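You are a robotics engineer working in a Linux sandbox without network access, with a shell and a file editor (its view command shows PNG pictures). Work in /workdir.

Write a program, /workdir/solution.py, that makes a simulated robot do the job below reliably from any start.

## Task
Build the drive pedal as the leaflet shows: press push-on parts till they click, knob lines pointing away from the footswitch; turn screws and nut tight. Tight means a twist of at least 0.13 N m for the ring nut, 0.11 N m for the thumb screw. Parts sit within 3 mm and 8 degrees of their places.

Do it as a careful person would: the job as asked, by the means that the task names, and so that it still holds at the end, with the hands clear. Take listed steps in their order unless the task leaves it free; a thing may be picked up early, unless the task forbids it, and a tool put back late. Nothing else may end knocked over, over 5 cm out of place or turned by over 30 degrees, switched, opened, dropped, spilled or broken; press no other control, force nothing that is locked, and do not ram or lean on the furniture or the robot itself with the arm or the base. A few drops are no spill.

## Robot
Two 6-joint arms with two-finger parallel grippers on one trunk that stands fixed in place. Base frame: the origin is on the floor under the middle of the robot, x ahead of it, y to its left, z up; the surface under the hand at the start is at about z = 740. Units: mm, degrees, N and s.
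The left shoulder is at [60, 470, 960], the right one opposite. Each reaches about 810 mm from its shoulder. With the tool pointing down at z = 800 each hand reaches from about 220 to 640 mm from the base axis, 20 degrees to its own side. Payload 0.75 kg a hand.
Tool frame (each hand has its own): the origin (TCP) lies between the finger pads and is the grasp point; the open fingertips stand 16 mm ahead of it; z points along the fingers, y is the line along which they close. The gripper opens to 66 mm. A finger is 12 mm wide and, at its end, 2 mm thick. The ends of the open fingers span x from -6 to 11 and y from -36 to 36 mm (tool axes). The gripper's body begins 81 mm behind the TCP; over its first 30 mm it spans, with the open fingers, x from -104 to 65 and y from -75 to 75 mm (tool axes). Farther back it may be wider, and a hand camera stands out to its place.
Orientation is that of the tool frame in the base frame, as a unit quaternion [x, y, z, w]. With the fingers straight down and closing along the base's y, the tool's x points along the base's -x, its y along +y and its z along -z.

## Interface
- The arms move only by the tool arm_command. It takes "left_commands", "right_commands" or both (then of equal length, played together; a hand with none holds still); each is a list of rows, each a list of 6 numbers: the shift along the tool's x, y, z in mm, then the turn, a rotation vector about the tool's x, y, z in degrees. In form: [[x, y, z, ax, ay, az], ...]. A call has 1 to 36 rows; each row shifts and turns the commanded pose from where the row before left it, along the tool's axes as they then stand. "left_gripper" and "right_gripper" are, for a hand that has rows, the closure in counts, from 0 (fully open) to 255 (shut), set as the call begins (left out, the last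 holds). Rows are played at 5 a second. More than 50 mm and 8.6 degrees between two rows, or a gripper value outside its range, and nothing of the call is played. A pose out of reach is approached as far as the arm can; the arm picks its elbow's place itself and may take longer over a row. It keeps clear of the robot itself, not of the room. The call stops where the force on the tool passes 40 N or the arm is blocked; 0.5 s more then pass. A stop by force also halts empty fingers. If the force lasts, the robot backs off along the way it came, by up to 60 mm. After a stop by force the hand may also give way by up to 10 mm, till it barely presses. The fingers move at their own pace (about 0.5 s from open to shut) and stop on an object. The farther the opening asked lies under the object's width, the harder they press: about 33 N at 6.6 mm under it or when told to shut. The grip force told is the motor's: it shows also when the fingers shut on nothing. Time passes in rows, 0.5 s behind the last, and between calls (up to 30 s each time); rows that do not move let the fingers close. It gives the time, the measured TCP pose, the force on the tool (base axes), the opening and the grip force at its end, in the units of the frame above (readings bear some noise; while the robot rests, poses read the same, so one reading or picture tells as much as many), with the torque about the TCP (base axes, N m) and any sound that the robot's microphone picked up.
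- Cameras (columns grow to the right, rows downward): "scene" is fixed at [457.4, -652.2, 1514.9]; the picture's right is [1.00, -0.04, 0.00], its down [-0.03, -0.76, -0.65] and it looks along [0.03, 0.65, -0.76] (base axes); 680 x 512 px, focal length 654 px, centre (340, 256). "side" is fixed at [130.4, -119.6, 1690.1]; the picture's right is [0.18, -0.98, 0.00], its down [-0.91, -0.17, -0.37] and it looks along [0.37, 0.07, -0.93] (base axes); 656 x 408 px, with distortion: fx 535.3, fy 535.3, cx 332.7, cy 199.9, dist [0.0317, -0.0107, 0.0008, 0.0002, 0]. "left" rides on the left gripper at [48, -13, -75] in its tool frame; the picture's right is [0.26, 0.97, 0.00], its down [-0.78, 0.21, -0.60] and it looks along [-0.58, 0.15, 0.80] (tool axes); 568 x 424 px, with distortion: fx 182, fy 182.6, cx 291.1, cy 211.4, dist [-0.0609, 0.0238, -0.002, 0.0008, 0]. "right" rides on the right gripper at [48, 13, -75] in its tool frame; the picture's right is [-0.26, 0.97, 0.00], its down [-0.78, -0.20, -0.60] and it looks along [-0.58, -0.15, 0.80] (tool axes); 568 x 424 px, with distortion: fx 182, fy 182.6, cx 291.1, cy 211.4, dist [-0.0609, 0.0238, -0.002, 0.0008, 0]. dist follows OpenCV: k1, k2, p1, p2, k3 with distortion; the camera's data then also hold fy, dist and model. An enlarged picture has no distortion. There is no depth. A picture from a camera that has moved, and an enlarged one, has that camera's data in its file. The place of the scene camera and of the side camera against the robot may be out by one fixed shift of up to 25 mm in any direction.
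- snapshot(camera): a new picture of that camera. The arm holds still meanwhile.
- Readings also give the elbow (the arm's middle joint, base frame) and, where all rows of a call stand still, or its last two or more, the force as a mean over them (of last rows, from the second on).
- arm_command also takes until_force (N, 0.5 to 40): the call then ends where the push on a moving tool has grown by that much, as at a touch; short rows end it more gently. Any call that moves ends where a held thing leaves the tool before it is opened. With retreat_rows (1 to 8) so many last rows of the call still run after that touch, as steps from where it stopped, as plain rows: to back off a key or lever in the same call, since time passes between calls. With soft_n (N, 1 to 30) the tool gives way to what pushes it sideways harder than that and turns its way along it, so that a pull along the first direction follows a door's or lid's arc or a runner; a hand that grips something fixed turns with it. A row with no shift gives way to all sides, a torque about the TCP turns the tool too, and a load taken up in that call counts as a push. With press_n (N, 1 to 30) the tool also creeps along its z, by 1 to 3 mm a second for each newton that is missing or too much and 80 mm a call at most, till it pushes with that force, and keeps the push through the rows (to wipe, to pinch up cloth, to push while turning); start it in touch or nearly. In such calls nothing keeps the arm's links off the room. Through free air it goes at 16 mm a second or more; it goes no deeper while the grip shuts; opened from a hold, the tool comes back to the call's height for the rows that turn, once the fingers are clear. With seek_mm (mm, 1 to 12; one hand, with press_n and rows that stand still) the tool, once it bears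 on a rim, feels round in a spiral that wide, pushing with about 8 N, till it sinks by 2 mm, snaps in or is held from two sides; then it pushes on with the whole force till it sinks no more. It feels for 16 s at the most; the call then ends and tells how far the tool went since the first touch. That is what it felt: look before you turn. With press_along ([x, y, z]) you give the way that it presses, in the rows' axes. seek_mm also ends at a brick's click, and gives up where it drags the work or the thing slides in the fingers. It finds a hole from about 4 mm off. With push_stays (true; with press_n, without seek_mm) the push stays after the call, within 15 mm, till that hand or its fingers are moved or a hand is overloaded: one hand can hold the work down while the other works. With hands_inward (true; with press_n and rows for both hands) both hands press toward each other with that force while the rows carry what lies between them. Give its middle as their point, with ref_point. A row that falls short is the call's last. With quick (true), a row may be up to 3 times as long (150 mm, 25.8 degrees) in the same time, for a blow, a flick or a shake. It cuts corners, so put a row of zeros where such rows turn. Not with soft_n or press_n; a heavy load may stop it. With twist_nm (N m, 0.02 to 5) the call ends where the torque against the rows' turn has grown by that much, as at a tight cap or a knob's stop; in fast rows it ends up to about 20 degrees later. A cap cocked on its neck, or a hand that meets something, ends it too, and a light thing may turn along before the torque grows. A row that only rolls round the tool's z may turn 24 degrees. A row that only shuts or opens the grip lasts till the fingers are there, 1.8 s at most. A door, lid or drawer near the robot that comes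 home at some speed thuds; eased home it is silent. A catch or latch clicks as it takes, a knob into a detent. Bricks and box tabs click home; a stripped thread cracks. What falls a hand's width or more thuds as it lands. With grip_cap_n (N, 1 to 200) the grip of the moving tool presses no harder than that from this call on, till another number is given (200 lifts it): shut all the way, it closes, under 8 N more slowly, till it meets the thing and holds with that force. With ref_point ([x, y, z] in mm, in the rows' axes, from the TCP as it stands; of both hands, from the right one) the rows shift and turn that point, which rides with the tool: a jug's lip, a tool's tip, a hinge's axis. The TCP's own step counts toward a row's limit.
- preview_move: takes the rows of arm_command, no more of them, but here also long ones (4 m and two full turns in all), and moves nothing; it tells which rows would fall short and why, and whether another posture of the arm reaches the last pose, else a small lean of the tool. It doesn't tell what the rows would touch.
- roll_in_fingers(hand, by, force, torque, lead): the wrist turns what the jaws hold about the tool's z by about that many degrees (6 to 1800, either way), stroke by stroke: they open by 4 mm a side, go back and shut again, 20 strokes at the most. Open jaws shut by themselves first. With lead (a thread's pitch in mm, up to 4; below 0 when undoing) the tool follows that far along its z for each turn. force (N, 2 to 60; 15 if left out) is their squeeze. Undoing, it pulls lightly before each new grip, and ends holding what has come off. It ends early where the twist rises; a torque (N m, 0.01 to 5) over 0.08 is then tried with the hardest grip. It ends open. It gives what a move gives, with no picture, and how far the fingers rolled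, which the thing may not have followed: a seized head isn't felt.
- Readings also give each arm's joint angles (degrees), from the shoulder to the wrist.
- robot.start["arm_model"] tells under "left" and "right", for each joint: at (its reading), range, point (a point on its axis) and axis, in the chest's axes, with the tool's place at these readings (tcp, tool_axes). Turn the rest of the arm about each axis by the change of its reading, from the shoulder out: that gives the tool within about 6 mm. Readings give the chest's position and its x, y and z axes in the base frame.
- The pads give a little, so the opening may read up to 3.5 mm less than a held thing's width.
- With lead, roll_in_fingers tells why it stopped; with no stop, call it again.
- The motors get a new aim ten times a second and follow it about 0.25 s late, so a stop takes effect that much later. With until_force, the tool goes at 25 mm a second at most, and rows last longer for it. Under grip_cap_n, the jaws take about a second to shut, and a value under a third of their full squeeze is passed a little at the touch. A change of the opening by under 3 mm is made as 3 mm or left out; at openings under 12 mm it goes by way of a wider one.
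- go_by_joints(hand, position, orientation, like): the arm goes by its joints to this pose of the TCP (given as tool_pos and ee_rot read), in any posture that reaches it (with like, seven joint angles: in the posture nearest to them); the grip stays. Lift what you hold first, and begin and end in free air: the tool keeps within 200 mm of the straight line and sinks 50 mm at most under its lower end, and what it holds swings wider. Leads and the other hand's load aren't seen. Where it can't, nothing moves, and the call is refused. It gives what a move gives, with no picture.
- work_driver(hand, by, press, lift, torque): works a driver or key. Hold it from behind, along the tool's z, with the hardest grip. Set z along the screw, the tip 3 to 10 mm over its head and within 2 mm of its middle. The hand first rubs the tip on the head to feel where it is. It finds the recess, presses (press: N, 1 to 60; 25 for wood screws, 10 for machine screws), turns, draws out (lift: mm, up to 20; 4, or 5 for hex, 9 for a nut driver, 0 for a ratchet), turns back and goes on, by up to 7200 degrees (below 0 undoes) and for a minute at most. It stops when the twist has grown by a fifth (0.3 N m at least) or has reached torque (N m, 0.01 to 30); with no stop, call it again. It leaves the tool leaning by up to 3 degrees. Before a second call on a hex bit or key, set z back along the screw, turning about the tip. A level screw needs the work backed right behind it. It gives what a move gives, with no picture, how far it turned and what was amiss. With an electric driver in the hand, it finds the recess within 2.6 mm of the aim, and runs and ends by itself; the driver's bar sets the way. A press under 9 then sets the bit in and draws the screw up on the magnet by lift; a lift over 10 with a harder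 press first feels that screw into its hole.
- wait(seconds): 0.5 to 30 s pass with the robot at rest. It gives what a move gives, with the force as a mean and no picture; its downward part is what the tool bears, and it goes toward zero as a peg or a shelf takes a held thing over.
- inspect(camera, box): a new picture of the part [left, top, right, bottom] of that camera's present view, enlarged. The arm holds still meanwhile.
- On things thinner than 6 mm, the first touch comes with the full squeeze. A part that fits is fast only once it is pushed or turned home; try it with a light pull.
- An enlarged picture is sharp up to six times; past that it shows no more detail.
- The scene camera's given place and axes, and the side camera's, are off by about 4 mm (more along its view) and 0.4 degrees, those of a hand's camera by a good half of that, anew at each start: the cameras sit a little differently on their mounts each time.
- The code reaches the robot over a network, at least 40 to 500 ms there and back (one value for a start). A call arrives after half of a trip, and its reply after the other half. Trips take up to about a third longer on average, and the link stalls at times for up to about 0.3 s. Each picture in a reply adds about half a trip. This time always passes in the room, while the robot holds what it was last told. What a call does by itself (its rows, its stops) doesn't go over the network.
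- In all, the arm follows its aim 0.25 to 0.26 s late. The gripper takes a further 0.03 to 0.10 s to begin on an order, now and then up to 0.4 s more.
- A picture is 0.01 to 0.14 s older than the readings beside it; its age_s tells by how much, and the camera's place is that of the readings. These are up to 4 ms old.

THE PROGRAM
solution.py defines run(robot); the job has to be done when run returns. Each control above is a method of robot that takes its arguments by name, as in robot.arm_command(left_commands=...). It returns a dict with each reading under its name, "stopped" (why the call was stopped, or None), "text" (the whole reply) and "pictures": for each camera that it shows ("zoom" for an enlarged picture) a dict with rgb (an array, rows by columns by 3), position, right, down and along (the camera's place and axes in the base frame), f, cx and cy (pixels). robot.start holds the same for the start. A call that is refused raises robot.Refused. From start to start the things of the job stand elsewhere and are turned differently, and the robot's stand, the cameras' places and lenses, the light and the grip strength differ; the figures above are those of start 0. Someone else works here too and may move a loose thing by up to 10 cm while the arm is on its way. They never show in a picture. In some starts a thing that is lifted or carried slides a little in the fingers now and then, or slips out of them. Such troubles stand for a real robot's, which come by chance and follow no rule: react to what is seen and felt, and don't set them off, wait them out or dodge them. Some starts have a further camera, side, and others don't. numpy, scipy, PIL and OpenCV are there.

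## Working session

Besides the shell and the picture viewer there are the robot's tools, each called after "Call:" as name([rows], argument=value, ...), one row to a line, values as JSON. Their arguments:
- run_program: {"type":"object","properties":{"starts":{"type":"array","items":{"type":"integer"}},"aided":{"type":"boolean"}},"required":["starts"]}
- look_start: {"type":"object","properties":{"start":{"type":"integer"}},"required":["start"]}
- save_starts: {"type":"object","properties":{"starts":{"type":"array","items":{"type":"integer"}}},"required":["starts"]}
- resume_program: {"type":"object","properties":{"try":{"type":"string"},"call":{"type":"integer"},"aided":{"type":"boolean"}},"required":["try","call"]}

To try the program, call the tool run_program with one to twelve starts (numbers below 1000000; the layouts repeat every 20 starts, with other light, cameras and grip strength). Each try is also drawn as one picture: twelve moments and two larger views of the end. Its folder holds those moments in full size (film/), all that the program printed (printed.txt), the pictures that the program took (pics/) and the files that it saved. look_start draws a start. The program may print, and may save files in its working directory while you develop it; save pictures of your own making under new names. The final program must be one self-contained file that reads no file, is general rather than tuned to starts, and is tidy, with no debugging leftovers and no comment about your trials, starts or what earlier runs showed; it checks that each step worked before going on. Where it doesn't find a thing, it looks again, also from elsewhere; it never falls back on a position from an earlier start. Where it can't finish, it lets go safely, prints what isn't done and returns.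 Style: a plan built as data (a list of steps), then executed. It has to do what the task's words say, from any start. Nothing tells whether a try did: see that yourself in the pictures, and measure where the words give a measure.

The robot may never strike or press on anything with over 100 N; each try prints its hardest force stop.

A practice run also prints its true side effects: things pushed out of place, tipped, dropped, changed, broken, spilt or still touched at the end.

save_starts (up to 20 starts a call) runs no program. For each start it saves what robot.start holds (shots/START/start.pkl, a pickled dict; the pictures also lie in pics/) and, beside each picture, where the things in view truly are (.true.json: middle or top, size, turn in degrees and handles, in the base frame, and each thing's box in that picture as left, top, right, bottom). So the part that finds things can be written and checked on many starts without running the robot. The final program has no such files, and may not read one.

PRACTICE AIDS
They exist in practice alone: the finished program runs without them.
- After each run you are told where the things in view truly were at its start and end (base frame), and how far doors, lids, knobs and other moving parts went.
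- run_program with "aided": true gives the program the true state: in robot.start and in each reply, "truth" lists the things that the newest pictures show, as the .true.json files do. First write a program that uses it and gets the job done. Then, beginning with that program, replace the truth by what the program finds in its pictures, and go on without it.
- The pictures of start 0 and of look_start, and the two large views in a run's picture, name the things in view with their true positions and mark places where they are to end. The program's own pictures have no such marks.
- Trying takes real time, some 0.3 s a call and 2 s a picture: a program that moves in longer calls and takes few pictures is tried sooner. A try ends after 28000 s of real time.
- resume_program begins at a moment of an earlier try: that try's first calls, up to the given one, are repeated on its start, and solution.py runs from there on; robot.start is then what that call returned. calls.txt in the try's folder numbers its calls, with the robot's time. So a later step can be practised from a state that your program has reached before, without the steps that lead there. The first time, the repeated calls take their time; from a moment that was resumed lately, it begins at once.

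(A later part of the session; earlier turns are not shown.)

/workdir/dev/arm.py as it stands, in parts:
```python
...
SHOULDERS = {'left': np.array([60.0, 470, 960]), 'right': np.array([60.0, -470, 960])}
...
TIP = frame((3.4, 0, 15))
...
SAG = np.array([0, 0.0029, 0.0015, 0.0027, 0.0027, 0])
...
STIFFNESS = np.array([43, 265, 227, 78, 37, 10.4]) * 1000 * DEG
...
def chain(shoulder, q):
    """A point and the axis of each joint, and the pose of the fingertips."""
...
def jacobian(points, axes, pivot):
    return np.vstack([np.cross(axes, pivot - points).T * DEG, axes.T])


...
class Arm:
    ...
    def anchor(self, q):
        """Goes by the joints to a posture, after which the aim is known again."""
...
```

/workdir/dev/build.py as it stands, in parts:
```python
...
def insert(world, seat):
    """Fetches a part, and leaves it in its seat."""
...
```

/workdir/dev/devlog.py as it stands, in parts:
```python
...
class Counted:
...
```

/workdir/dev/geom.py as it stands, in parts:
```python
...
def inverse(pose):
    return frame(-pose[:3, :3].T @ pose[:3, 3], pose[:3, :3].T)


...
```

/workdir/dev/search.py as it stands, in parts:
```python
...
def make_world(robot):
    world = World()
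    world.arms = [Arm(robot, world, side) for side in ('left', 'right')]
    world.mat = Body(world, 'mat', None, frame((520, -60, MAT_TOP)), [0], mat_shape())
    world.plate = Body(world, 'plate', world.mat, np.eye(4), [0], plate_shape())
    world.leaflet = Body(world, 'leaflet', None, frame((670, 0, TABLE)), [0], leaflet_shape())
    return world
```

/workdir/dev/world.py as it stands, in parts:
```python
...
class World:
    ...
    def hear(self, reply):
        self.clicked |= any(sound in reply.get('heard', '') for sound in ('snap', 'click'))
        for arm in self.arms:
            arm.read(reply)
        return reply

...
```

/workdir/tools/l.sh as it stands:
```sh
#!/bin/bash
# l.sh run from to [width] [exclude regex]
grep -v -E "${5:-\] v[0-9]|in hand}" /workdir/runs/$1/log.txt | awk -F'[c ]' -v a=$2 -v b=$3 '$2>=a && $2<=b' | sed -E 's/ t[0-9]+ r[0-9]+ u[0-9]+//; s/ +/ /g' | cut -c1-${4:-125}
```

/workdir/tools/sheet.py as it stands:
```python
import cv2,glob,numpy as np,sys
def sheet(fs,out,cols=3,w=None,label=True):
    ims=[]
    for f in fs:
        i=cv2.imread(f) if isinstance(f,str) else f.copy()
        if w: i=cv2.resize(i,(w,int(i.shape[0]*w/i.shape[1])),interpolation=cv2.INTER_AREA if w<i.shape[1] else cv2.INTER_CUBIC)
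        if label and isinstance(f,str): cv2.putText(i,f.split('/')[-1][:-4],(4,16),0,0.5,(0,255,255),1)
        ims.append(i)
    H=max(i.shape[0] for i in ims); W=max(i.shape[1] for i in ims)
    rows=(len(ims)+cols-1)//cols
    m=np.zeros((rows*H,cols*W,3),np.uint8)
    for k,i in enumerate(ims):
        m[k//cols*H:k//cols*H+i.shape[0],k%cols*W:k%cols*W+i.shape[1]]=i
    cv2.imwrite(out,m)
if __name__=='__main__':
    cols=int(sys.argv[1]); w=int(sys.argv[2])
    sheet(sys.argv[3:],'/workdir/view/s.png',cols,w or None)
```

```bash
cd /workdir; cat tools/drift.py; ls tools; head -30 runs/042_start60/calls.txt | cut -c1-200; ls runs/042_start60 | grep -v -E "^v0|^k0" | head -30
```

```text
import sys,re,numpy as np
sys.path.insert(0,'/workdir/dev')
from arm import *
for c,run in enumerate(sys.argv[1:]):
    rows=[]
    for l in open(f'runs/{run}/trace.txt'):
        if l.split()[1]!='r': continue
        g=[np.array(x.split(),float) for x in re.findall(r'\[([^\]]*)\]',l)]
        q=g[3]; p,axs,T=chain(SHOULDERS['right'],q)
        load=-SAG*(axs*np.cross(p[5]+95*axs[5]-p,-EZ)).sum(1)
        rows.append(np.r_[int(l.split()[0]),g[1]-load])
    r=np.array(rows); print(run)
    for part in np.array_split(r,9):
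        m=np.median(part[:,1:],0); print(int(part[0,0]), m.round(2), (1.48*np.median(abs(part[:,1:]-m),0)).round(2))
__pycache__
bench.py
bundle.py
close.py
cols.py
drift.py
ed.py
fing.py
fing2.py
fing3.py
fric.py
geofit.py
handfit.py
kinfit.py
l.sh
leaf.py
m2.py
miss.py
mkset.py
montage.py
ortho.py
partfit.py
plot.py
prep.py
prof.py
replay.py
sheet.py
surv.py
tri.py
truths.py
1 2.2 s go_by_joints
2 3.5 s arm_command
3 3.6 s inspect
4 5.6 s arm_command
5 7.1 s go_by_joints
6 8.5 s arm_command
7 8.6 s inspect
8 10.1 s arm_command
9 14.5 s arm_command
10 14.6 s inspect
11 17.8 s arm_command
12 17.8 s inspect
13 23.3 s arm_command
14 23.4 s inspect
15 28.4 s arm_command
16 36.0 s arm_command
17 36.0 s inspect
18 40.1 s arm_command
19 40.1 s inspect
20 43.7 s arm_command
21 43.8 s inspect
22 46.4 s arm_command
23 46.4 s inspect
24 50.2 s arm_command
25 50.2 s inspect
26 53.8 s arm_command
27 53.8 s inspect
28 57.5 s arm_command
29 57.6 s inspect
30 61.7 s arm_command
calls.txt
film
film.png
log.txt
p0.state
p1.state
p11.state
p12.state
p13.state
p14.state
p15.state
p16.state
p3.state
pics
printed.txt
solution.py
trace.txt
```

```bash
cd /workdir; python3 tools/sheet.py 2 560 runs/042_start71/v0106.jpg runs/042_start71/v0122.jpg runs/042_start71/v0123.jpg runs/042_start71/v0124.jpg
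```

```text
(no output)
```

View /workdir/view/s.png

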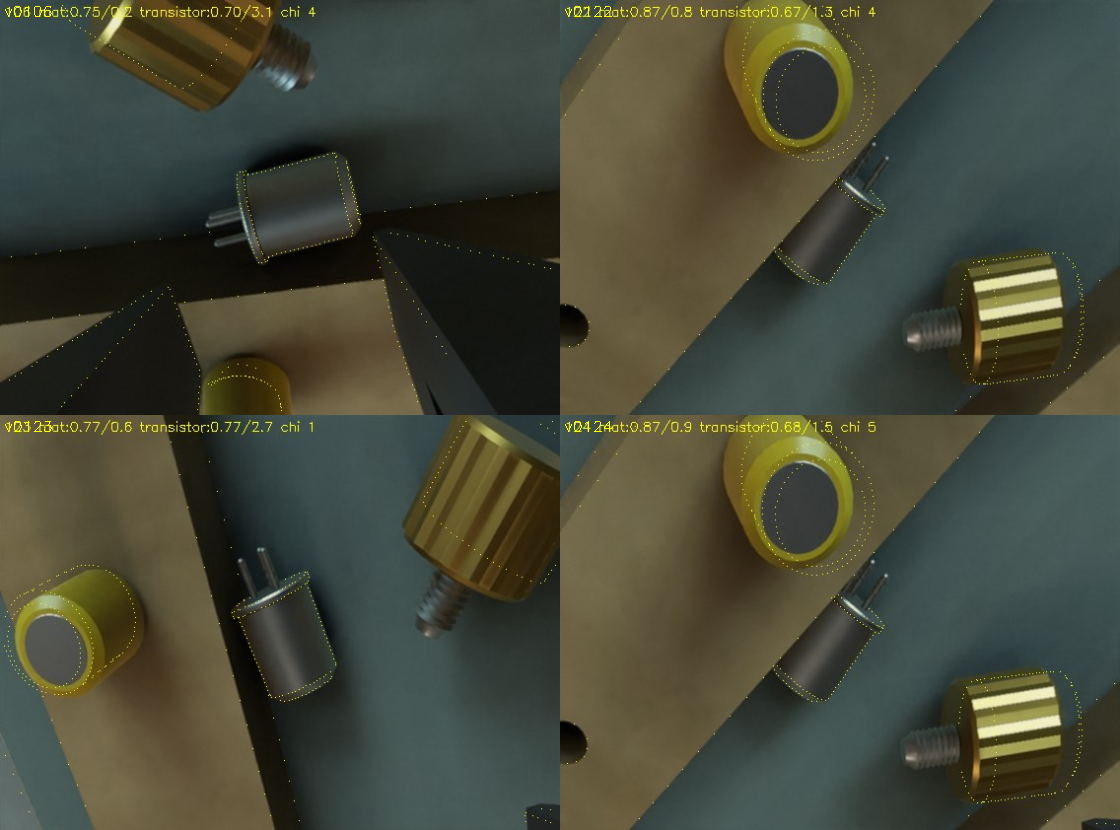

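```bash
cd /workdir; X="\] v[0-9]|in hand|back |stroke |seen"; tools/l.sh 042_start65 284 300 150 "$X"; echo; tools/l.sh 042_start65 393 409 150 "$X"; echo; tools/l.sh 042_start60 500 640 150 "$X" | head -40; echo; tools/l.sh 042_start63 290 440 130 "$X" | head -50
```

```text
[c284] sits battery 0.46 -0.67 1.24 True
[c284] truth [{'centre': [322.0, -167.0, 764.0], 'yaw': -89.0, 'tilt': 0, 'foot_top_z': [756.0, 773.0]}] est [ 317.27 -168.21 763.67]
[c284] SAVED p2 call 284
[c284] STEP 3 fit the board at (15, 0) on the plate
[c288] direct board 1.10
[c288] take board right cost 1.10 z [ 0.17 0. -0.98] [ 0.18 -0. -0.98] [-7.31 0. -2.94] [383.32 18.59 781.64]
[c297] at grip [ 1.22 1.2 2.49 0.12 0.35 -0.2 ]
[c299] TROUBLE the fingers met something

[c393] sits transistor 0.41 0.28 0.75 True
[c393] truth [{'centre': [400.0, -165.0, 773.0], 'yaw': -148.0, 'tilt': 0, 'foot_top_z': [765.0, 782.0]}] est [ 395.44 -167.88 773.63]
[c393] SAVED p4 call 393
[c393] STEP 5 fit the transistor at (-1, 18) on the board
[c397] direct transistor inf
[c397] by stopover 5.06
[c397] take transistor right cost 5.06 z [1. 0. 0.] [-0. -0. -1.] [2. 0. 6.] [ 494.5 -349.1 754.26]
[c406] at grip [-2.97 -0.25 9.62 -0.62 -0.6 0.08]
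[c408] TROUBLE the fingers met something

[c500] at grip [-0.22 -0.1 0.32 0.06 -0.39 -0.02]
[c501] drag left [82.08 -1.17 0. ] -0.15 1.50 F [-1 1 0] model [ 1 -1 0]
[c501] drag right [74.36 -2.38 0. ] -0.08 1.50 F [ 6 1 -1] model [0 0 1]
[c502] drag left [74.85 -3.79 -0. ] 0.10 3.00 F [-5 0 -5] model [-3 2 -1]
[c502] drag right [72.9 -3.84 -0. ] 0.13 3.00 F [-4 3 -3] model [-2 0 -1]
[c503] drag left [51.32 -2.17 -0. ] 0.65 1.00 F [-14 12 -1] model [-19 23 5]
[c503] drag right [61.91 -1.04 -0. ] 1.81 2.45 F [-6 -5 -7] model [-10 -2 3]
[c504] drag left [18.22 -5.54 -0. ] 0.96 3.00 F [-9 4 -5] model [-7 7 1]
[c504] drag right [26.83 -4.48 -0. ] 0.81 0.75 F [-12 1 -2] model [-15 -2 3]
[c505] drag left [ 9.19 -4. -0. ] 1.35 1.00 F [-10 8 -3] model [-24 27 4]
[c505] drag right [ 8.69 -3.74 -0. ] 1.88 1.31 F [-10 -2 -6] model [-14 -2 5]
[c525] mat [-3.61 1.7 -0.04 -0. -0.01 -0.13]
[c525] SAVED p14 call 525
[c525] STEP 15 fit the screw at (-90, 0) on the plate
[c532] direct screw inf
[c532] by stopover 13.79
[c532] take screw right cost 13.79 z [0.98 0. 0.17] [ 0.28 -0.12 -0.95] [0.35 0. 5.03] [ 504.42 -338.71 756.79]
[c542] at grip [ 1.02 0.45 2.91 -0.08 -0.16 0.22]
[c544] TROUBLE the fingers met something
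[c551] direct screw inf
[c551] by stopover 13.27
[c551] take screw right cost 13.27 z [1. 0. 0.] [ 0.13 -0.23 -0.97] [0. 0. 5.] [ 504.02 -338.71 756.82]
[c559] at grip [ 0.84 0.87 2.3 -0.58 -0.76 0.8 ]
[c560] gap 13.30 16
[c567] set down [-0.45 -1.06 0.18 -0.04 0.09 0.02]
[c573] direct screw inf
[c573] by stopover 5.20
[c573] take screw right cost 5.20 z [ 0.77 0. -0.64] [-0.33 0.57 -0.75] [2.53 0. 4.88] [345.66 -1.16 757.82]
[c581] at grip [ 0.11 -0.03 0.77 0.65 0.1 -0.17]
[c582] gap 14.30 16
[c591] lined up [-0.11 -0.11 -0.01 0.38 0.04 0.17]
[c592] enter 7.90 5.81 [ 0.46 -0.38 5.81 -0.01 -0.12 0.02] F [-6 0 4] model [-9 1 14]
[c593] enter 7.90 2.09 [-0.17 -0.48 2.09 -0.28 0.21 0.03] F [-6 3 5] model [-6 0 15]
[c594] sink 3 0.88 [ 1.07 -0.25 0.88 0.1 -0.09 -0.22] F [-7 0 10] model [-10 1 19]
[c595] sink 3 0.78 [ 1.19 -0.25 0.78 0.1 -0.09 -0.21] F [-7 1 12] model [-9 1 19]
[c596] set down [ 0.43 -0.74 0.97 0.29 0.27 -0. ]
[c603] direct screw 0.76
[c603] take screw right cost 0.76 z [ 0.17 0. -0.98] [ 0.12 0.12 -0.99] [0.57 0. 3.75] [ 460.03 -376.4 765.42]
[c610] at grip [ 0.83 -0.17 0.16 -0.08 -0.21 -0.65]
[c611] gap 14.30 16

[c297] direct screw 9.36
[c297] take screw right cost 9.36 z [ 0.64 0. -0.77] [ 0.01 0.75 -0.66] [-0.89 0. 4.95] [ 571.58 -270.03 748.32]
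[c303] at grip [-0.19 -0.23 -0.69 0.1 0.24 0.08]
[c304] gap 14.50 16
[c316] lined up [ 0.08 -0.47 0.93 -0.02 0.2 -0.31]
[c322] lined up [-0.05 -0.65 -0.26 0.13 0.1 0.05]
[c323] enter 7.90 8.35 [ 1.37 0.45 8.35 0.31 -0.33 0.28] F [-9 -4 4] model [-21 -9 12]
[c324] enter 7.90 8.03 [ 1.72 1.12 8.03 0.46 -0.35 0.05] F [6 0 8] model [-18 -7 12]
[c332] lined up [-0.06 0.88 -0.12 -0.25 -0.18 -0.09]
[c335] lined up [-0.19 0.05 0.68 -0.04 -0.01 0.1 ]
[c336] enter 7.90 8.14 [ 1.16 0.35 8.14 0.3 -0.5 0.22] F [-5 -3 4] model [-35 -14 13]
[c337] enter 7.90 8.15 [ 1.48 0.61 8.15 0.28 -0.43 -0.04] F [-13 -6 7] model [-33 -13 14]
[c344] lined up [-0.05 -0.37 -0.11 0.4 0.2 0.09]
[c345] enter 7.90 8.09 [ 0.47 0.54 8.09 0.3 -0.21 0.12] F [-6 -3 5] model [-36 -14 14]
[c346] enter 7.90 8.09 [ 0.67 0.75 8.09 0.31 -0.25 0.12] F [-10 -5 6] model [-30 -12 14]
[c354] lined up [ 0.15 0.08 -1.77 0.15 -0.11 -0.22]
[c357] lined up [ 0.24 -0.01 0.74 0.07 -0.02 -0.06]
[c358] enter 7.90 8.40 [ 1.13 0.85 8.4 0.27 -0.34 0.19] F [-12 -5 4] model [-26 -11 12]
[c359] enter 7.90 8.41 [ 1.42 0.95 8.41 0.28 -0.38 0.18] F [-10 -4 6] model [-22 -9 12]
[c363] lined up [ 0.2 -0.34 -0.21 -0.22 -0.07 -0.13]
[c364] enter 7.90 7.55 [ 1.03 0.67 7.55 0.33 -0.34 0.17] F [-9 -3 4] model [-31 -13 13]
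[c365] enter 7.90 7.44 [ 1.82 1.26 7.44 0.38 -0.52 0.26] F [-10 -5 6] model [-18 -7 12]
[c371] lined up [-0.41 -0.18 0.09 0.02 -0.04 0.16]
[c372] enter 7.90 8.75 [ 1.45 0.46 8.75 0.26 -0.51 0.13] F [-5 -3 2] model [-37 -15 14]
[c373] enter 7.90 8.45 [ 1.58 0.46 8.45 0.32 -0.55 0.15] F [-6 -2 4] model [-33 -13 14]
[c381] lined up [ 1.21 0.02 -0.07 0.27 0.13 -0.25]
[c387] lined up [ 1.08 -0.47 -0.69 0.15 -0.25 -0.12]
[c393] lined up [ 0.86 0.04 0.04 0.16 0.02 -0.39]
[c394] enter 7.90 8.41 [ 1.29 0.67 8.41 0.24 -0.44 0.12] F [-7 -3 2] model [-38 -16 14]
[c395] enter 7.90 8.42 [ 1.35 0.73 8.42 0.29 -0.52 0.24] F [-10 -4 6] model [-34 -14 14]
[c403] lined up [ 0.14 0.35 0.21 0.14 -0.1 -0.19]
[c404] enter 7.90 8.23 [ 0.91 0.44 8.23 0.19 -0.35 0.07] F [-12 -5 3] model [-43 -17 15]
[c405] enter 7.90 8.18 [ 2.07 0.7 8.18 0.29 -0.54 0.16] F [-13 -6 6] model [-26 -11 13]
[c407] TROUBLE the screw does not go in
[c420] direct screw 8.92
[c420] by stopover 5.38
[c420] take screw right cost 5.38 z [ 0.64 0. -0.77] [ 0.77 0. -0.64] [2.12 0. 4.47] [ 560.67 -272.27 748.58]
[c427] at grip [ 0.32 0.03 0.77 0.14 0.18 -0.28]
[c428] gap 14.30 16
[c438] lined up [-0.24 -0.16 -0.02 -0.16 0.07 0.3 ]
[c439] enter 7.90 6.44 [ 0.17 0. 6.44 0.01 -0.14 0.06] F [-6 -2 2] model [-27 -8 12]
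[c440] enter 7.90 3.73 [-0.03 -0.1 3.73 -0.05 0.05 0.07] F [-8 -2 4] model [-19 -6 11]
```

```bash
cd /workdir; cp solution.py /tmp/stub042.py; cat > solution.py <<'EOF'
import sys, os, pickle; sys.path.insert(0,'/workdir/dev')
import build as M, devlog
from build import *
def run(robot):
    w=make_world(devlog.Counted(robot)); arm=w.arms[1]; rec=[]
    def keep(tag):
        r=devlog.STATE['moved']
        rec.append(dict(tag=tag,q=arm.q.copy(),aim=arm.aim.copy(),r={k:v for k,v in r.items() if k!='pictures'}))
    def wait(tag,s=1.5):
        w.hear(arm.robot.wait(seconds=s)); keep(tag)
    def raw(rows): w.hear(arm.robot.arm_command(right_commands=[list(map(float,r)) for r in rows]))
    Z=[0]*6
    for name,q0 in (('far',np.array([36,50,45,2,94,11.])),('mid',np.array([30,20,95,2,65,11.]))):
        arm.anchor(q0); wait(name+' first')
        for i in range(4): wait(name+' wait')
        for i in range(8): arm.anchor(q0); wait(name+' anchor')
        for i in range(8): raw([Z]); wait(name+' zero1')
        for i in range(4): raw([Z]*20); keep(name+' zero20 own'); wait(name+' zero20')
        for i in range(8): raw([[0.02,0,0,0,0,0],[-0.02,0,0,0,0,0]]); wait(name+' tiny')
        for i in range(5): raw([[0.02,0,0,0,0,0],[-0.02,0,0,0,0,0]]*10); wait(name+' tiny20')
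        arm.anchor(q0); wait(name+' anchor')
        for i in range(8): raw([[0,0,-8,0,0,0]]*3+[[0,0,8,0,0,0]]*3); wait(name+' updown')
        arm.anchor(q0); wait(name+' anchor')
        for i in range(8): raw([[0,0,0,0,0,8]]*3+[[0,0,0,0,0,-8]]*3); wait(name+' roll')
    pickle.dump(rec,open('rec.pkl','wb'))
EOF
```

```text
(no output)
```

Call:
run_program(starts=[0])

```text
start 0: the program ran to its end; ended at 466 s after 216 calls; force stops 0; side effects: none; picture: runs/043_start0/film.png
truly, at the start (base frame, mm): block battery middle [395.0, 115.0, 753.0], turned -48.0 degrees; circuit board middle [530.0, 126.0, 781.0], turned -90.0 degrees; pedal shell middle [530.0, 40.0, 766.0], turned -90.0 degrees; nylon washer middle [545.0, -150.0, 758.0], turned -90.0 degrees; transistor middle [543.0, -234.0, 753.0], turned -134.0 degrees; transistor middle [674.0, -281.0, 745.0], turned -11.0 degrees; transistor middle [559.0, -126.0, 753.0], turned 75.0 degrees; blue capacitor middle [533.0, -165.0, 754.0], turned -156.0 degrees; yellow capacitor middle [615.0, -282.0, 766.0], turned -90.0 degrees; red lamp middle [585.0, -308.0, 753.0], turned 54.0 degrees; ring nut middle [545.0, -205.0, 761.0], turned -90.0 degrees; footswitch cap middle [402.0, -141.0, 751.0], turned 76.0 degrees; pointer knob middle [509.0, -202.0, 757.0], turned -177.0 degrees; pointer knob middle [424.0, -260.0, 757.0], turned 173.0 degrees; pointer knob middle [465.0, -331.0, 757.0], turned -53.0 degrees; thumb screw middle [587.0, -228.0, 757.0], turned 124.0 degrees
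truly, at the end (base frame, mm): block battery middle [395.0, 115.0, 753.0], turned -48.0 degrees; circuit board middle [530.0, 126.0, 781.0], turned -90.0 degrees; pedal shell middle [530.0, 40.0, 766.0], turned -90.0 degrees; nylon washer middle [545.0, -150.0, 758.0], turned -90.0 degrees; transistor middle [543.0, -234.0, 753.0], turned -134.0 degrees; transistor middle [674.0, -281.0, 745.0], turned -11.0 degrees; transistor middle [559.0, -126.0, 753.0], turned 75.0 degrees; blue capacitor middle [533.0, -165.0, 754.0], turned -156.0 degrees; yellow capacitor middle [615.0, -282.0, 766.0], turned -90.0 degrees; red lamp middle [585.0, -308.0, 753.0], turned 54.0 degrees; ring nut middle [545.0, -205.0, 761.0], turned -90.0 degrees; footswitch cap middle [402.0, -141.0, 751.0], turned 76.0 degrees; pointer knob middle [509.0, -202.0, 757.0], turned -177.0 degrees; pointer knob middle [424.0, -260.0, 757.0], turned 173.0 degrees; pointer knob middle [465.0, -331.0, 757.0], turned -53.0 degrees; thumb screw middle [587.0, -228.0, 757.0], turned 124.0 degrees
```

```bash
cd /workdir; cat > /tmp/a1.py <<'EOF'
import sys,pickle; sys.path.insert(0,'/workdir/dev')
from arm import *
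rec=pickle.load(open(sys.argv[1],'rb'))
print(rec[3]['r']['text'][:100]); print([k for k in rec[3]['r']])
sh=SHOULDERS['right']
for x in rec:
    r=x['r']; q=x['q']; p,ax,T=chain(sh,q)
    J=jacobian(p,ax,(T@inverse(TIP))[:3,3]); J[:3]/=DEG
    mk=[k for k in r if 'mean force' in k and 'right' in k]
    F=np.array(r[mk[0]] if mk else r['right_wrist_force'],float); Mo=np.array(r['right_moment'])*1000
    tau=J.T@np.r_[F,Mo]
    load=-SAG*(ax*np.cross(p[5]+95*ax[5]-p,-EZ)).sum(1)
    true=q+load-tau/STIFFNESS
    if x['tag'].startswith(sys.argv[2]): print('%-12s'%x['tag'][4:], 'dq',(q+load-x['aim']).round(2)[:5], 'F',F.round(1), 'err',(true-x['aim']).round(2)[:5])
EOF
python3 /tmp/a1.py runs/043_start0/rec.pkl far
```

```text
clock: 11.2
left_tool_pos: [348.0, 66.1, 1006.4]
left_ee_rot: [0.0, 1.0, 0.006, -0.003]
left_wrist_f
['stopped', 'text', 'clock', 'left_tool_pos', 'left_ee_rot', 'left_wrist_force', 'left_mean force', 'left_moment', 'left_finger_gap', 'left_finger_force', 'left_joint angles', 'left_elbow', 'right_tool_pos', 'right_ee_rot', 'right_wrist_force', 'right_mean force', 'right_moment', 'right_finger_gap', 'right_finger_force', 'right_joint angles', 'right_elbow', 'chest position', 'chest axes']
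first        dq [ 0.05 -1.15  0.17 -0.02  0.24] F [-13.4  -9.4  -1. ] err [-0.24 -1.54 -0.84 -0.02 -4.96]
wait         dq [ 0.02 -1.1   0.04  0.02  0.23] F [-10.8  -7.5  -0.5] err [-0.27 -1.38 -0.75  0.01 -3.99]
wait         dq [ 0.03 -1.05 -0.04  0.01  0.21] F [-9.3 -6.5 -0.3] err [-0.21 -1.29 -0.72  0.03 -3.48]
wait         dq [ 0.03 -1.01 -0.1   0.01  0.19] F [-7.8 -5.6 -0.1] err [-0.1  -1.19 -0.67  0.03 -2.95]
wait         dq [ 0.01 -0.99 -0.13 -0.    0.16] F [-6.9 -4.7  0.1] err [-0.22 -1.12 -0.61 -0.02 -2.58]
anchor       dq [-0.01 -0.91 -0.22 -0.01  0.17] F [-5.7 -4.   0.4] err [-0.19 -0.98 -0.59 -0.   -2.04]
anchor       dq [-0.03 -0.88 -0.23  0.03  0.16] F [-4.9 -3.1  0.5] err [-0.36 -0.92 -0.53 -0.   -1.73]
anchor       dq [-0.01 -0.81 -0.3   0.03  0.2 ] F [-4.2 -2.8  0.4] err [-0.15 -0.85 -0.56  0.01 -1.46]
anchor       dq [-0.02 -0.77 -0.3   0.03  0.18] F [-3.5 -2.4  0.5] err [-0.19 -0.79 -0.52  0.04 -1.26]
anchor       dq [-0.03 -0.75 -0.31  0.1   0.15] F [-3.2 -2.   0.5] err [-0.25 -0.76 -0.5   0.08 -1.09]
anchor       dq [-0.03 -0.72 -0.31  0.1   0.1 ] F [-2.9 -1.8  0.6] err [-0.21 -0.71 -0.47  0.08 -1.03]
anchor       dq [-0.07 -0.7  -0.31  0.07  0.11] F [-2.3 -2.   0.4] err [ 0.16 -0.7  -0.46  0.1  -0.88]
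anchor       dq [-0.07 -0.65 -0.34  0.07  0.11] F [-2.3 -1.6  0.7] err [-0.06 -0.62 -0.45  0.11 -0.81]
zero1        dq [-0.06 -0.62 -0.31  0.1   0.11] F [-2.3 -1.5  0.5] err [-0.18 -0.61 -0.43  0.1  -0.75]
zero1        dq [-0.06 -0.6  -0.3   0.1   0.1 ] F [-2.1 -1.3  0.5] err [-0.19 -0.58 -0.41  0.06 -0.71]
zero1        dq [-0.06 -0.58 -0.3   0.1   0.09] F [-1.9 -1.1  0.5] err [-0.22 -0.56 -0.39  0.11 -0.63]
zero1        dq [-0.08 -0.54 -0.3   0.09  0.12] F [-1.5 -1.2  0.1] err [-0.03 -0.56 -0.4   0.1  -0.52]
zero1        dq [-0.08 -0.52 -0.3   0.09  0.1 ] F [-1.5 -1.1  0.6] err [-0.08 -0.49 -0.37  0.09 -0.53]
zero1        dq [-0.08 -0.5  -0.29  0.09  0.09] F [-1.4 -1.   0.3] err [-0.08 -0.49 -0.36  0.09 -0.41]
zero1        dq [-0.05 -0.48 -0.33  0.1   0.05] F [-1.2 -1.1  0.3] err [ 0.05 -0.47 -0.4   0.17 -0.47]
zero1        dq [-0.06 -0.46 -0.32  0.1   0.05] F [-1.1 -1.   0.2] err [ 0.04 -0.47 -0.4   0.16 -0.5 ]
zero20 own   dq [-0.07 -0.43 -0.34  0.11  0.07] F [-1.2 -0.8  0.4] err [-0.13 -0.41 -0.4   0.11 -0.41]
zero20       dq [-0.1  -0.42 -0.33  0.1   0.08] F [-1.  -0.9  0.2] err [-0.06 -0.43 -0.4   0.1  -0.36]
zero20 own   dq [-0.1  -0.4  -0.33  0.1   0.07] F [-1.1 -0.6  0.1] err [-0.18 -0.42 -0.4   0.07 -0.42]
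zero20       dq [-0.1  -0.39 -0.33  0.1   0.06] F [-1.  -0.7  0.1] err [-0.13 -0.4  -0.38  0.09 -0.29]
zero20 own   dq [-0.09 -0.38 -0.32  0.08  0.06] F [-0.7 -0.6  0.2] err [-0.06 -0.36 -0.36  0.08 -0.2 ]
zero20       dq [-0.07 -0.35 -0.31  0.08  0.05] F [-0.8 -0.5  0.3] err [-0.14 -0.33 -0.34  0.07 -0.22]
zero20 own   dq [-0.07 -0.33 -0.33  0.08  0.07] F [-0.8 -0.6  0.1] err [-0.02 -0.33 -0.38  0.11 -0.27]
zero20       dq [-0.08 -0.31 -0.33  0.1   0.08] F [-0.7 -0.2  0.1] err [-0.26 -0.31 -0.37  0.09 -0.14]
tiny         dq [-0.08 -0.31 -0.33  0.1   0.07] F [-0.6 -0.5  0.1] err [-0.05 -0.3  -0.37  0.1  -0.17]
tiny         dq [-0.08 -0.3  -0.33  0.1   0.07] F [-0.4 -0.6  0. ] err [ 0.11 -0.31 -0.37  0.15 -0.15]
tiny         dq [-0.07 -0.3  -0.32  0.1   0.08] F [-0.5 -0.3  0. ] err [-0.05 -0.3  -0.35  0.12 -0.07]
tiny         dq [-0.07 -0.29 -0.32  0.1   0.07] F [-0.4 -0.6  0. ] err [ 0.08 -0.3  -0.36  0.13 -0.15]
tiny         dq [-0.06 -0.3  -0.3   0.11  0.09] F [-0.6 -0.2  0.2] err [-0.19 -0.28 -0.32  0.08 -0.05]
tiny         dq [-0.06 -0.3  -0.3   0.11  0.09] F [-0.4 -0.2 -0. ] err [-0.1  -0.31 -0.33  0.13 -0.05]
tiny         dq [-0.06 -0.29 -0.3   0.11  0.09] F [-0.4 -0.3  0. ] err [-0.03 -0.29 -0.32  0.12 -0.04]
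tiny         dq [-0.06 -0.28 -0.3   0.11  0.08] F [-0.4 -0.3  0.2] err [-0.08 -0.27 -0.32  0.1  -0.12]
tiny20       dq [-0.07 -0.27 -0.29  0.11  0.08] F [-0.3 -0.3  0. ] err [-0.09 -0.28 -0.31  0.14 -0.07]
tiny20       dq [-0.07 -0.27 -0.29  0.11  0.08] F [-0.3 -0.2  0.1] err [-0.06 -0.26 -0.3   0.08  0.01]
tiny20       dq [-0.07 -0.25 -0.31  0.11  0.1 ] F [-0.4 -0.4 -0. ] err [-0.03 -0.25 -0.34  0.11 -0.04]
tiny20       dq [-0.07 -0.24 -0.31  0.11  0.09] F [-0.2  0.   0.1] err [-0.19 -0.22 -0.31  0.07  0.09]
tiny20       dq [-0.07 -0.24 -0.32  0.11  0.11] F [-0.1 -0.1  0.1] err [ 0.06 -0.22 -0.31  0.11  0.1 ]
anchor       dq [-0.06 -0.21 -0.32  0.11  0.09] F [-0.1 -0.2 -0.2] err [ 0.02 -0.23 -0.34  0.14  0.09]
updown       dq [-0.07 -0.22 -0.51  0.1   0.21] F [7.9 5.9 2.5] err [-0.1   0.17  0.15  0.07  2.75]
updown       dq [-0.1  -0.22  0.07  0.08 -0.04] F [5.8 4.2 1.1] err [-0.04 -0.    0.52  0.08  1.93]
updown       dq [-0.12 -0.24 -0.6   0.1   0.21] F [7.2 5.6 2.6] err [-0.26  0.16  0.02  0.03  2.51]
updown       dq [-0.12 -0.21 -0.1   0.08  0.02] F [8.7 6.5 2.2] err [-0.11  0.17  0.6   0.05  2.89]
updown       dq [-0.09 -0.21 -0.09  0.09  0.02] F [8.1 5.8 1.9] err [-0.    0.13  0.55  0.06  2.7 ]
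updown       dq [-0.09 -0.23 -0.76  0.13  0.54] F [7.8 5.5 2.3] err [ 0.06  0.13 -0.14  0.14  3.02]
updown       dq [-0.08 -0.23 -0.34  0.11  0.17] F [8.3 6.  2.7] err [0.   0.19 0.35 0.08 2.78]
updown       dq [-0.13 -0.23 -0.59  0.11  0.32] F [7.9 5.7 2.4] err [-0.08  0.15  0.05  0.1   2.84]
anchor       dq [-0.11 -0.22 -0.5   0.09  0.31] F [5.6 4.1 1.6] err [-0.11  0.04 -0.05  0.08  2.13]
roll         dq [-0.09 -0.24 -0.11  0.   -0.01] F [-6.  -4.7 -1.7] err [ 0.12 -0.51 -0.6   0.05 -1.88]
roll         dq [-0.03 -0.23 -0.23 -0.1   0.28] F [-10.6  -8.1  -2.7] err [ 0.11 -0.7  -1.1  -0.03 -3.33]
roll         dq [-0.04 -0.21 -0.25 -0.03  0.14] F [-7.1 -4.9 -1.9] err [-0.2  -0.51 -0.8  -0.   -2.04]
roll         dq [-0.06 -0.22 -0.23 -0.03  0.27] F [-9.2 -6.5 -2.4] err [-0.2  -0.64 -0.98 -0.02 -2.82]
roll         dq [-0.02 -0.22  0.58 -0.09 -0.53] F [10.8  7.8  1.6] err [ 0.09  0.14  1.38 -0.06  3.11]
roll         dq [-0.04 -0.24 -0.29 -0.02  0.38] F [-10.4  -7.5  -2.6] err [-0.21 -0.7  -1.13 -0.04 -3.09]
roll         dq [-0.05 -0.22 -0.37  0.08  0.22] F [-1.8 -1.3  0.1] err [-0.06 -0.24 -0.49  0.12 -0.49]
roll         dq [-0.02 -0.21 -0.35  0.01  0.14] F [-0.1 -0.   0.2] err [-0.04 -0.23 -0.4   0.01 -0.2 ]
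```

```bash
cd /workdir; python3 /tmp/a1.py runs/043_start0/rec.pkl mid | tail -20 | cut -c1-50; cat > solution.py <<'EOF'
import sys, os, pickle; sys.path.insert(0,'/workdir/dev')
import build as M, devlog
from build import *
def run(robot):
    w=make_world(devlog.Counted(robot)); arm=w.arms[1]; rec=[]
    st=int(os.getcwd().split('start')[-1])
    def keep(tag):
        r=devlog.STATE['moved']
        rec.append(dict(tag=tag,q=arm.q.copy(),aim=arm.aim.copy(),r={k:v for k,v in r.items() if k!='pictures'}))
    def raw(rows): w.hear(arm.robot.arm_command(right_commands=[list(map(float,r)) for r in rows]))
    Z=[0]*6; q0=np.array([36,50,45,2,94,11.])
    def ud(s,n): return [[0,0,-s,0,0,0]]*n+[[0,0,s,0,0,0]]*n+[Z]*3
    tests={0:[('8x3',ud(8,3)),('0.2x1',ud(.2,1))],1:[('1x1',ud(1,1)),('1x12',ud(1,12))],2:[('24x1',ud(24,1)),('0.05x1',ud(.05,1))],
           3:[('8x3',ud(8,3)),('3x1',ud(3,1))]}[st]
    for name,rows in tests:
        arm.anchor(q0); w.hear(robot.wait(seconds=30)); w.hear(robot.wait(seconds=30))
        for i in range(40): raw(rows); keep(name)
    pickle.dump(rec,open('rec.pkl','wb'))
EOF
```

```text
tiny20       dq [ 0.04 -0.26 -0.07  0.01 -0.1 ] F 
tiny20       dq [ 0.04 -0.27 -0.07  0.01 -0.09] F 
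anchor       dq [ 0.04 -0.27 -0.07  0.01 -0.09] F 
updown       dq [-0.05 -0.43 -0.41 -0.02  0.09] F 
updown       dq [-0.03 -0.46 -0.42 -0.01  0.07] F 
updown       dq [-0.01 -0.54 -0.29  0.    0.03] F 
updown       dq [-0.01 -0.57 -0.34 -0.01  0.08] F 
updown       dq [ 0.   -0.57 -0.3  -0.01  0.08] F 
updown       dq [ 0.01 -0.53 -0.4  -0.02  0.06] F 
updown       dq [-0.05 -0.57 -0.36 -0.01  0.09] F 
updown       dq [-0.03 -0.57 -0.43 -0.    0.07] F 
anchor       dq [-0.02 -0.54 -0.31  0.    0.07] F 
roll         dq [-0.03 -0.51 -0.2  -0.01  0.01] F 
roll         dq [ 0.   -0.49 -0.21 -0.09  0.08] F 
roll         dq [ 0.02 -0.45 -0.29 -0.2   0.17] F 
roll         dq [-0.01 -0.46 -0.24  0.01  0.07] F 
roll         dq [-0.01 -0.41 -0.29 -0.1   0.1 ] F 
roll         dq [-0.03 -0.41 -0.31  0.01  0.18] F 
roll         dq [ 0.01 -0.38 -0.37 -0.1   0.21] F 
roll         dq [ 0.02 -0.36 -0.36 -0.08  0.25] F 
```

Call:
run_program(starts=[0,1,2])

```text
start 0: the program ran to its end; ended at 302 s after 86 calls; force stops 0; side effects: none; picture: runs/044_start0/film.png
truly, at the start (base frame, mm): block battery middle [395.0, 115.0, 753.0], turned -48.0 degrees; circuit board middle [530.0, 126.0, 781.0], turned -90.0 degrees; pedal shell middle [530.0, 40.0, 766.0], turned -90.0 degrees; nylon washer middle [545.0, -150.0, 758.0], turned -90.0 degrees; transistor middle [543.0, -234.0, 753.0], turned -134.0 degrees; transistor middle [674.0, -281.0, 745.0], turned -11.0 degrees; transistor middle [559.0, -126.0, 753.0], turned 75.0 degrees; blue capacitor middle [533.0, -165.0, 754.0], turned -156.0 degrees; yellow capacitor middle [615.0, -282.0, 766.0], turned -90.0 degrees; red lamp middle [585.0, -308.0, 753.0], turned 54.0 degrees; ring nut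 middle [545.0, -205.0, 761.0], turned -90.0 degrees; footswitch cap middle [402.0, -141.0, 751.0], turned 76.0 degrees; pointer knob middle [509.0, -202.0, 757.0], turned -177.0 degrees; pointer knob middle [424.0, -260.0, 757.0], turned 173.0 degrees; pointer knob middle [465.0, -331.0, 757.0], turned -53.0 degrees; thumb screw middle [587.0, -228.0, 757.0], turned 124.0 degrees
truly, at the end (base frame, mm): block battery middle [395.0, 115.0, 753.0], turned -48.0 degrees; circuit board middle [530.0, 126.0, 781.0], turned -90.0 degrees; pedal shell middle [530.0, 40.0, 766.0], turned -90.0 degrees; nylon washer middle [545.0, -150.0, 758.0], turned -90.0 degrees; transistor middle [543.0, -234.0, 753.0], turned -134.0 degrees; transistor middle [674.0, -281.0, 745.0], turned -11.0 degrees; transistor middle [559.0, -126.0, 753.0], turned 75.0 degrees; blue capacitor middle [533.0, -165.0, 754.0], turned -156.0 degrees; yellow capacitor middle [615.0, -282.0, 766.0], turned -90.0 degrees; red lamp middle [585.0, -308.0, 753.0], turned 54.0 degrees; ring nut middle [545.0, -205.0, 761.0], turned -90.0 degrees; footswitch cap middle [402.0, -141.0, 751.0], turned 76.0 degrees; pointer knob middle [509.0, -202.0, 757.0], turned -177.0 degrees; pointer knob middle [424.0, -260.0, 757.0], turned 173.0 degrees; pointer knob middle [465.0, -331.0, 757.0], turned -53.0 degrees; thumb screw middle [587.0, -228.0, 757.0], turned 124.0 degrees

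start 1: the program ran to its end; ended at 442 s after 86 calls; force stops 0; side effects: none; picture: runs/044_start1/film.png
truly, at the start (base frame, mm): block battery middle [441.0, 226.0, 756.0], turned -165.0 degrees; circuit board middle [530.0, 126.0, 781.0], turned -90.0 degrees; pedal shell middle [530.0, 40.0, 766.0], turned -90.0 degrees; nylon washer middle [545.0, -150.0, 758.0], turned -90.0 degrees; transistor middle [578.0, -147.0, 753.0], turned 141.0 degrees; transistor middle [592.0, -201.0, 753.0], turned -177.0 degrees; transistor middle [654.0, -156.0, 744.0], turned -17.0 degrees; blue capacitor middle [533.0, -132.0, 754.0], turned 88.0 degrees; yellow capacitor middle [578.0, -326.0, 754.0], turned 162.0 degrees; red lamp middle [615.0, -320.0, 770.0], turned -90.0 degrees; ring nut middle [545.0, -205.0, 761.0], turned -90.0 degrees; footswitch cap middle [378.0, -184.0, 746.0], turned -115.0 degrees; pointer knob middle [346.0, -136.0, 748.0], turned 153.0 degrees; pointer knob middle [367.0, -350.0, 748.0], turned -81.0 degrees; pointer knob middle [327.0, -280.0, 748.0], turned -158.0 degrees; thumb screw middle [640.0, -253.0, 757.0], turned 116.0 degrees
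truly, at the end (base frame, mm): block battery middle [441.0, 226.0, 756.0], turned -165.0 degrees; circuit board middle [530.0, 126.0, 781.0], turned -90.0 degrees; pedal shell middle [530.0, 40.0, 766.0], turned -90.0 degrees; nylon washer middle [545.0, -150.0, 758.0], turned -90.0 degrees; transistor middle [578.0, -147.0, 753.0], turned 141.0 degrees; transistor middle [592.0, -201.0, 753.0], turned -177.0 degrees; transistor middle [654.0, -156.0, 744.0], turned -17.0 degrees; blue capacitor middle [533.0, -132.0, 754.0], turned 88.0 degrees; yellow capacitor middle [578.0, -326.0, 754.0], turned 162.0 degrees; red lamp middle [615.0, -320.0, 770.0], turned -90.0 degrees; ring nut middle [545.0, -205.0, 761.0], turned -90.0 degrees; footswitch cap middle [378.0, -184.0, 746.0], turned -115.0 degrees; pointer knob middle [346.0, -136.0, 748.0], turned 153.0 degrees; pointer knob middle [367.0, -350.0, 748.0], turned -81.0 degrees; pointer knob middle [327.0, -280.0, 748.0], turned -158.0 degrees; thumb screw middle [640.0, -253.0, 757.0], turned 116.0 degrees

start 2: the program ran to its end; ended at 261 s after 86 calls; force stops 0; side effects: none; picture: runs/044_start2/film.png
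truly, at the start (base frame, mm): block battery middle [446.0, 149.0, 757.0], turned 34.0 degrees; circuit board middle [530.0, 76.0, 781.0], turned -90.0 degrees; pedal shell middle [530.0, -10.0, 766.0], turned -90.0 degrees; nylon washer middle [545.0, -200.0, 758.0], turned -90.0 degrees; transistor middle [660.0, -333.0, 745.0], turned 166.0 degrees; transistor middle [643.0, -191.0, 753.0], turned 128.0 degrees; transistor middle [541.0, -225.0, 753.0], turned 84.0 degrees; blue capacitor middle [658.0, -256.0, 745.0], turned 104.0 degrees; yellow capacitor middle [615.0, -332.0, 766.0], turned -90.0 degrees; red lamp middle [581.0, -335.0, 753.0], turned 39.0 degrees; ring nut middle [545.0, -255.0, 761.0], turned -90.0 degrees; footswitch cap middle [386.0, -270.0, 746.0], turned -167.0 degrees; pointer knob middle [500.0, -208.0, 757.0], turned -175.0 degrees; pointer knob middle [513.0, -356.0, 757.0], turned 154.0 degrees; pointer knob middle [458.0, -419.0, 748.0], turned 149.0 degrees; thumb screw middle [686.0, -273.0, 748.0], turned -149.0 degrees
truly, at the end (base frame, mm): block battery middle [446.0, 149.0, 757.0], turned 34.0 degrees; circuit board middle [530.0, 76.0, 781.0], turned -90.0 degrees; pedal shell middle [530.0, -10.0, 766.0], turned -90.0 degrees; nylon washer middle [545.0, -200.0, 758.0], turned -90.0 degrees; transistor middle [660.0, -333.0, 745.0], turned 166.0 degrees; transistor middle [643.0, -191.0, 753.0], turned 128.0 degrees; transistor middle [541.0, -225.0, 753.0], turned 84.0 degrees; blue capacitor middle [658.0, -256.0, 745.0], turned 104.0 degrees; yellow capacitor middle [615.0, -332.0, 766.0], turned -90.0 degrees; red lamp middle [581.0, -335.0, 753.0], turned 39.0 degrees; ring nut middle [545.0, -255.0,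 761.0], turned -90.0 degrees; footswitch cap middle [386.0, -270.0, 746.0], turned -167.0 degrees; pointer knob middle [500.0, -208.0, 757.0], turned -175.0 degrees; pointer knob middle [513.0, -356.0, 757.0], turned 154.0 degrees; pointer knob middle [458.0, -419.0, 748.0], turned 149.0 degrees; thumb screw middle [686.0, -273.0, 748.0], turned -149.0 degrees
```

```bash
cd /workdir; cat > /tmp/a2.py <<'EOF'
import sys,pickle,glob; sys.path.insert(0,'/workdir/dev')
from arm import *
np.set_printoptions(linewidth=250)
for f in sorted(glob.glob(sys.argv[1]+'*/rec.pkl')):
    rec=pickle.load(open(f,'rb'))
    for tag in dict.fromkeys(x['tag'] for x in rec):
        d=np.array([x['q']-x['aim'] for x in rec if x['tag']==tag]); print(tag,'sd',d.std(0).round(2))
        for j in (2,4): print('  ',j,' '.join('%d'%round(100*v) for v in d[:,j]-d[:,j].mean()))
EOF
python3 /tmp/a2.py runs/044_
```

```text
8x3 sd [0.03 0.02 0.3  0.01 0.16 0.01]
   2 -6 -49 33 12 -38 -4 -2 59 -9 0 9 -22 -8 -18 -68 -51 -8 3 -9 3 -58 35 -10 -27 22 -18 25 10 9 52 -8 -4 21 21 41 42 -33 57 15 -19
   4 7 25 -4 -15 18 -10 -6 -33 4 4 -7 13 8 7 38 24 14 5 6 -4 24 -12 4 18 -6 14 -2 -16 -9 -22 6 -1 -6 -24 -25 -21 15 -28 -12 10
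0.2x1 sd [0.02 0.02 0.1  0.01 0.05 0.01]
   2 -13 -13 -13 -13 20 29 34 20 9 1 -1 -8 -2 -2 -2 -2 -1 -1 -1 -1 -1 -1 -1 -1 -1 -1 -2 -3 -3 -1 -3 -9 -2 -3 -2 -2 -2 -2 -1 -1
   4 10 10 10 10 -8 -12 -15 0 -1 0 0 2 -2 -1 -1 -1 0 0 0 0 0 0 0 0 0 0 0 -1 -1 0 -1 2 0 -1 0 0 0 0 0 0
1x1 sd [0.01 0.06 0.16 0.01 0.08 0.03]
   2 -6 -5 -8 -9 -10 -16 -19 -17 -12 -9 -8 -8 -8 -7 9 12 17 17 12 4 4 -6 -13 6 2 -3 -6 -7 -28 -18 -29 -2 1 11 12 15 31 35 34 33
   4 -1 -1 4 3 2 6 7 9 5 5 6 5 6 6 -8 -6 -9 -10 -3 -3 -3 8 11 -2 5 9 6 5 16 5 14 -7 -6 -13 -11 -10 -13 -14 -14 -12
1x12 sd [0.01 0.06 0.23 0.01 0.12 0.01]
   2 -17 -30 26 -3 0 -10 22 6 6 28 -43 -12 30 -3 -15 7 8 17 56 -36 5 -35 -16 7 -22 -24 -14 45 4 2 9 8 25 -25 -3 -45 5 -10 17 28
   4 12 18 -14 10 1 11 -11 -4 -4 -14 16 10 -17 0 8 -4 -2 -10 -31 15 7 13 5 -12 10 15 6 -27 3 3 -1 -2 -17 14 6 17 -8 -1 -12 -10
24x1 sd [0.04 0.2  0.56 0.08 0.35 0.05]
   2 103 96 59 56 58 86 31 24 16 -52 35 -15 -24 8 96 38 -4 -60 -22 44 7 47 1 -25 95 35 -45 -63 -91 -60 -21 -95 -105 -83 -3 -63 -54 -21 -14 -16
   4 -66 -63 -38 -31 -40 -52 -19 -24 -14 22 -11 -4 6 -4 -54 -34 -11 38 21 -28 0 -31 3 5 -42 -3 37 47 58 31 19 46 67 55 5 40 46 20 -3 4
0.05x1 sd [0.01 0.02 0.09 0.01 0.05 0.01]
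   2 1 9 14 13 11 3 2 0 0 -1 -6 -6 -7 -7 -7 -7 -7 -7 -7 -6 -6 -1 0 -6 -9 -10 -15 -9 -8 -1 1 19 20 19 12 11 3 1 -7 -1
   4 1 -1 -5 -5 -6 2 2 1 2 1 5 6 5 5 5 5 5 5 5 6 6 2 2 5 2 1 3 2 2 -2 -1 -9 -10 -9 -6 -8 -6 -6 -5 -7
```

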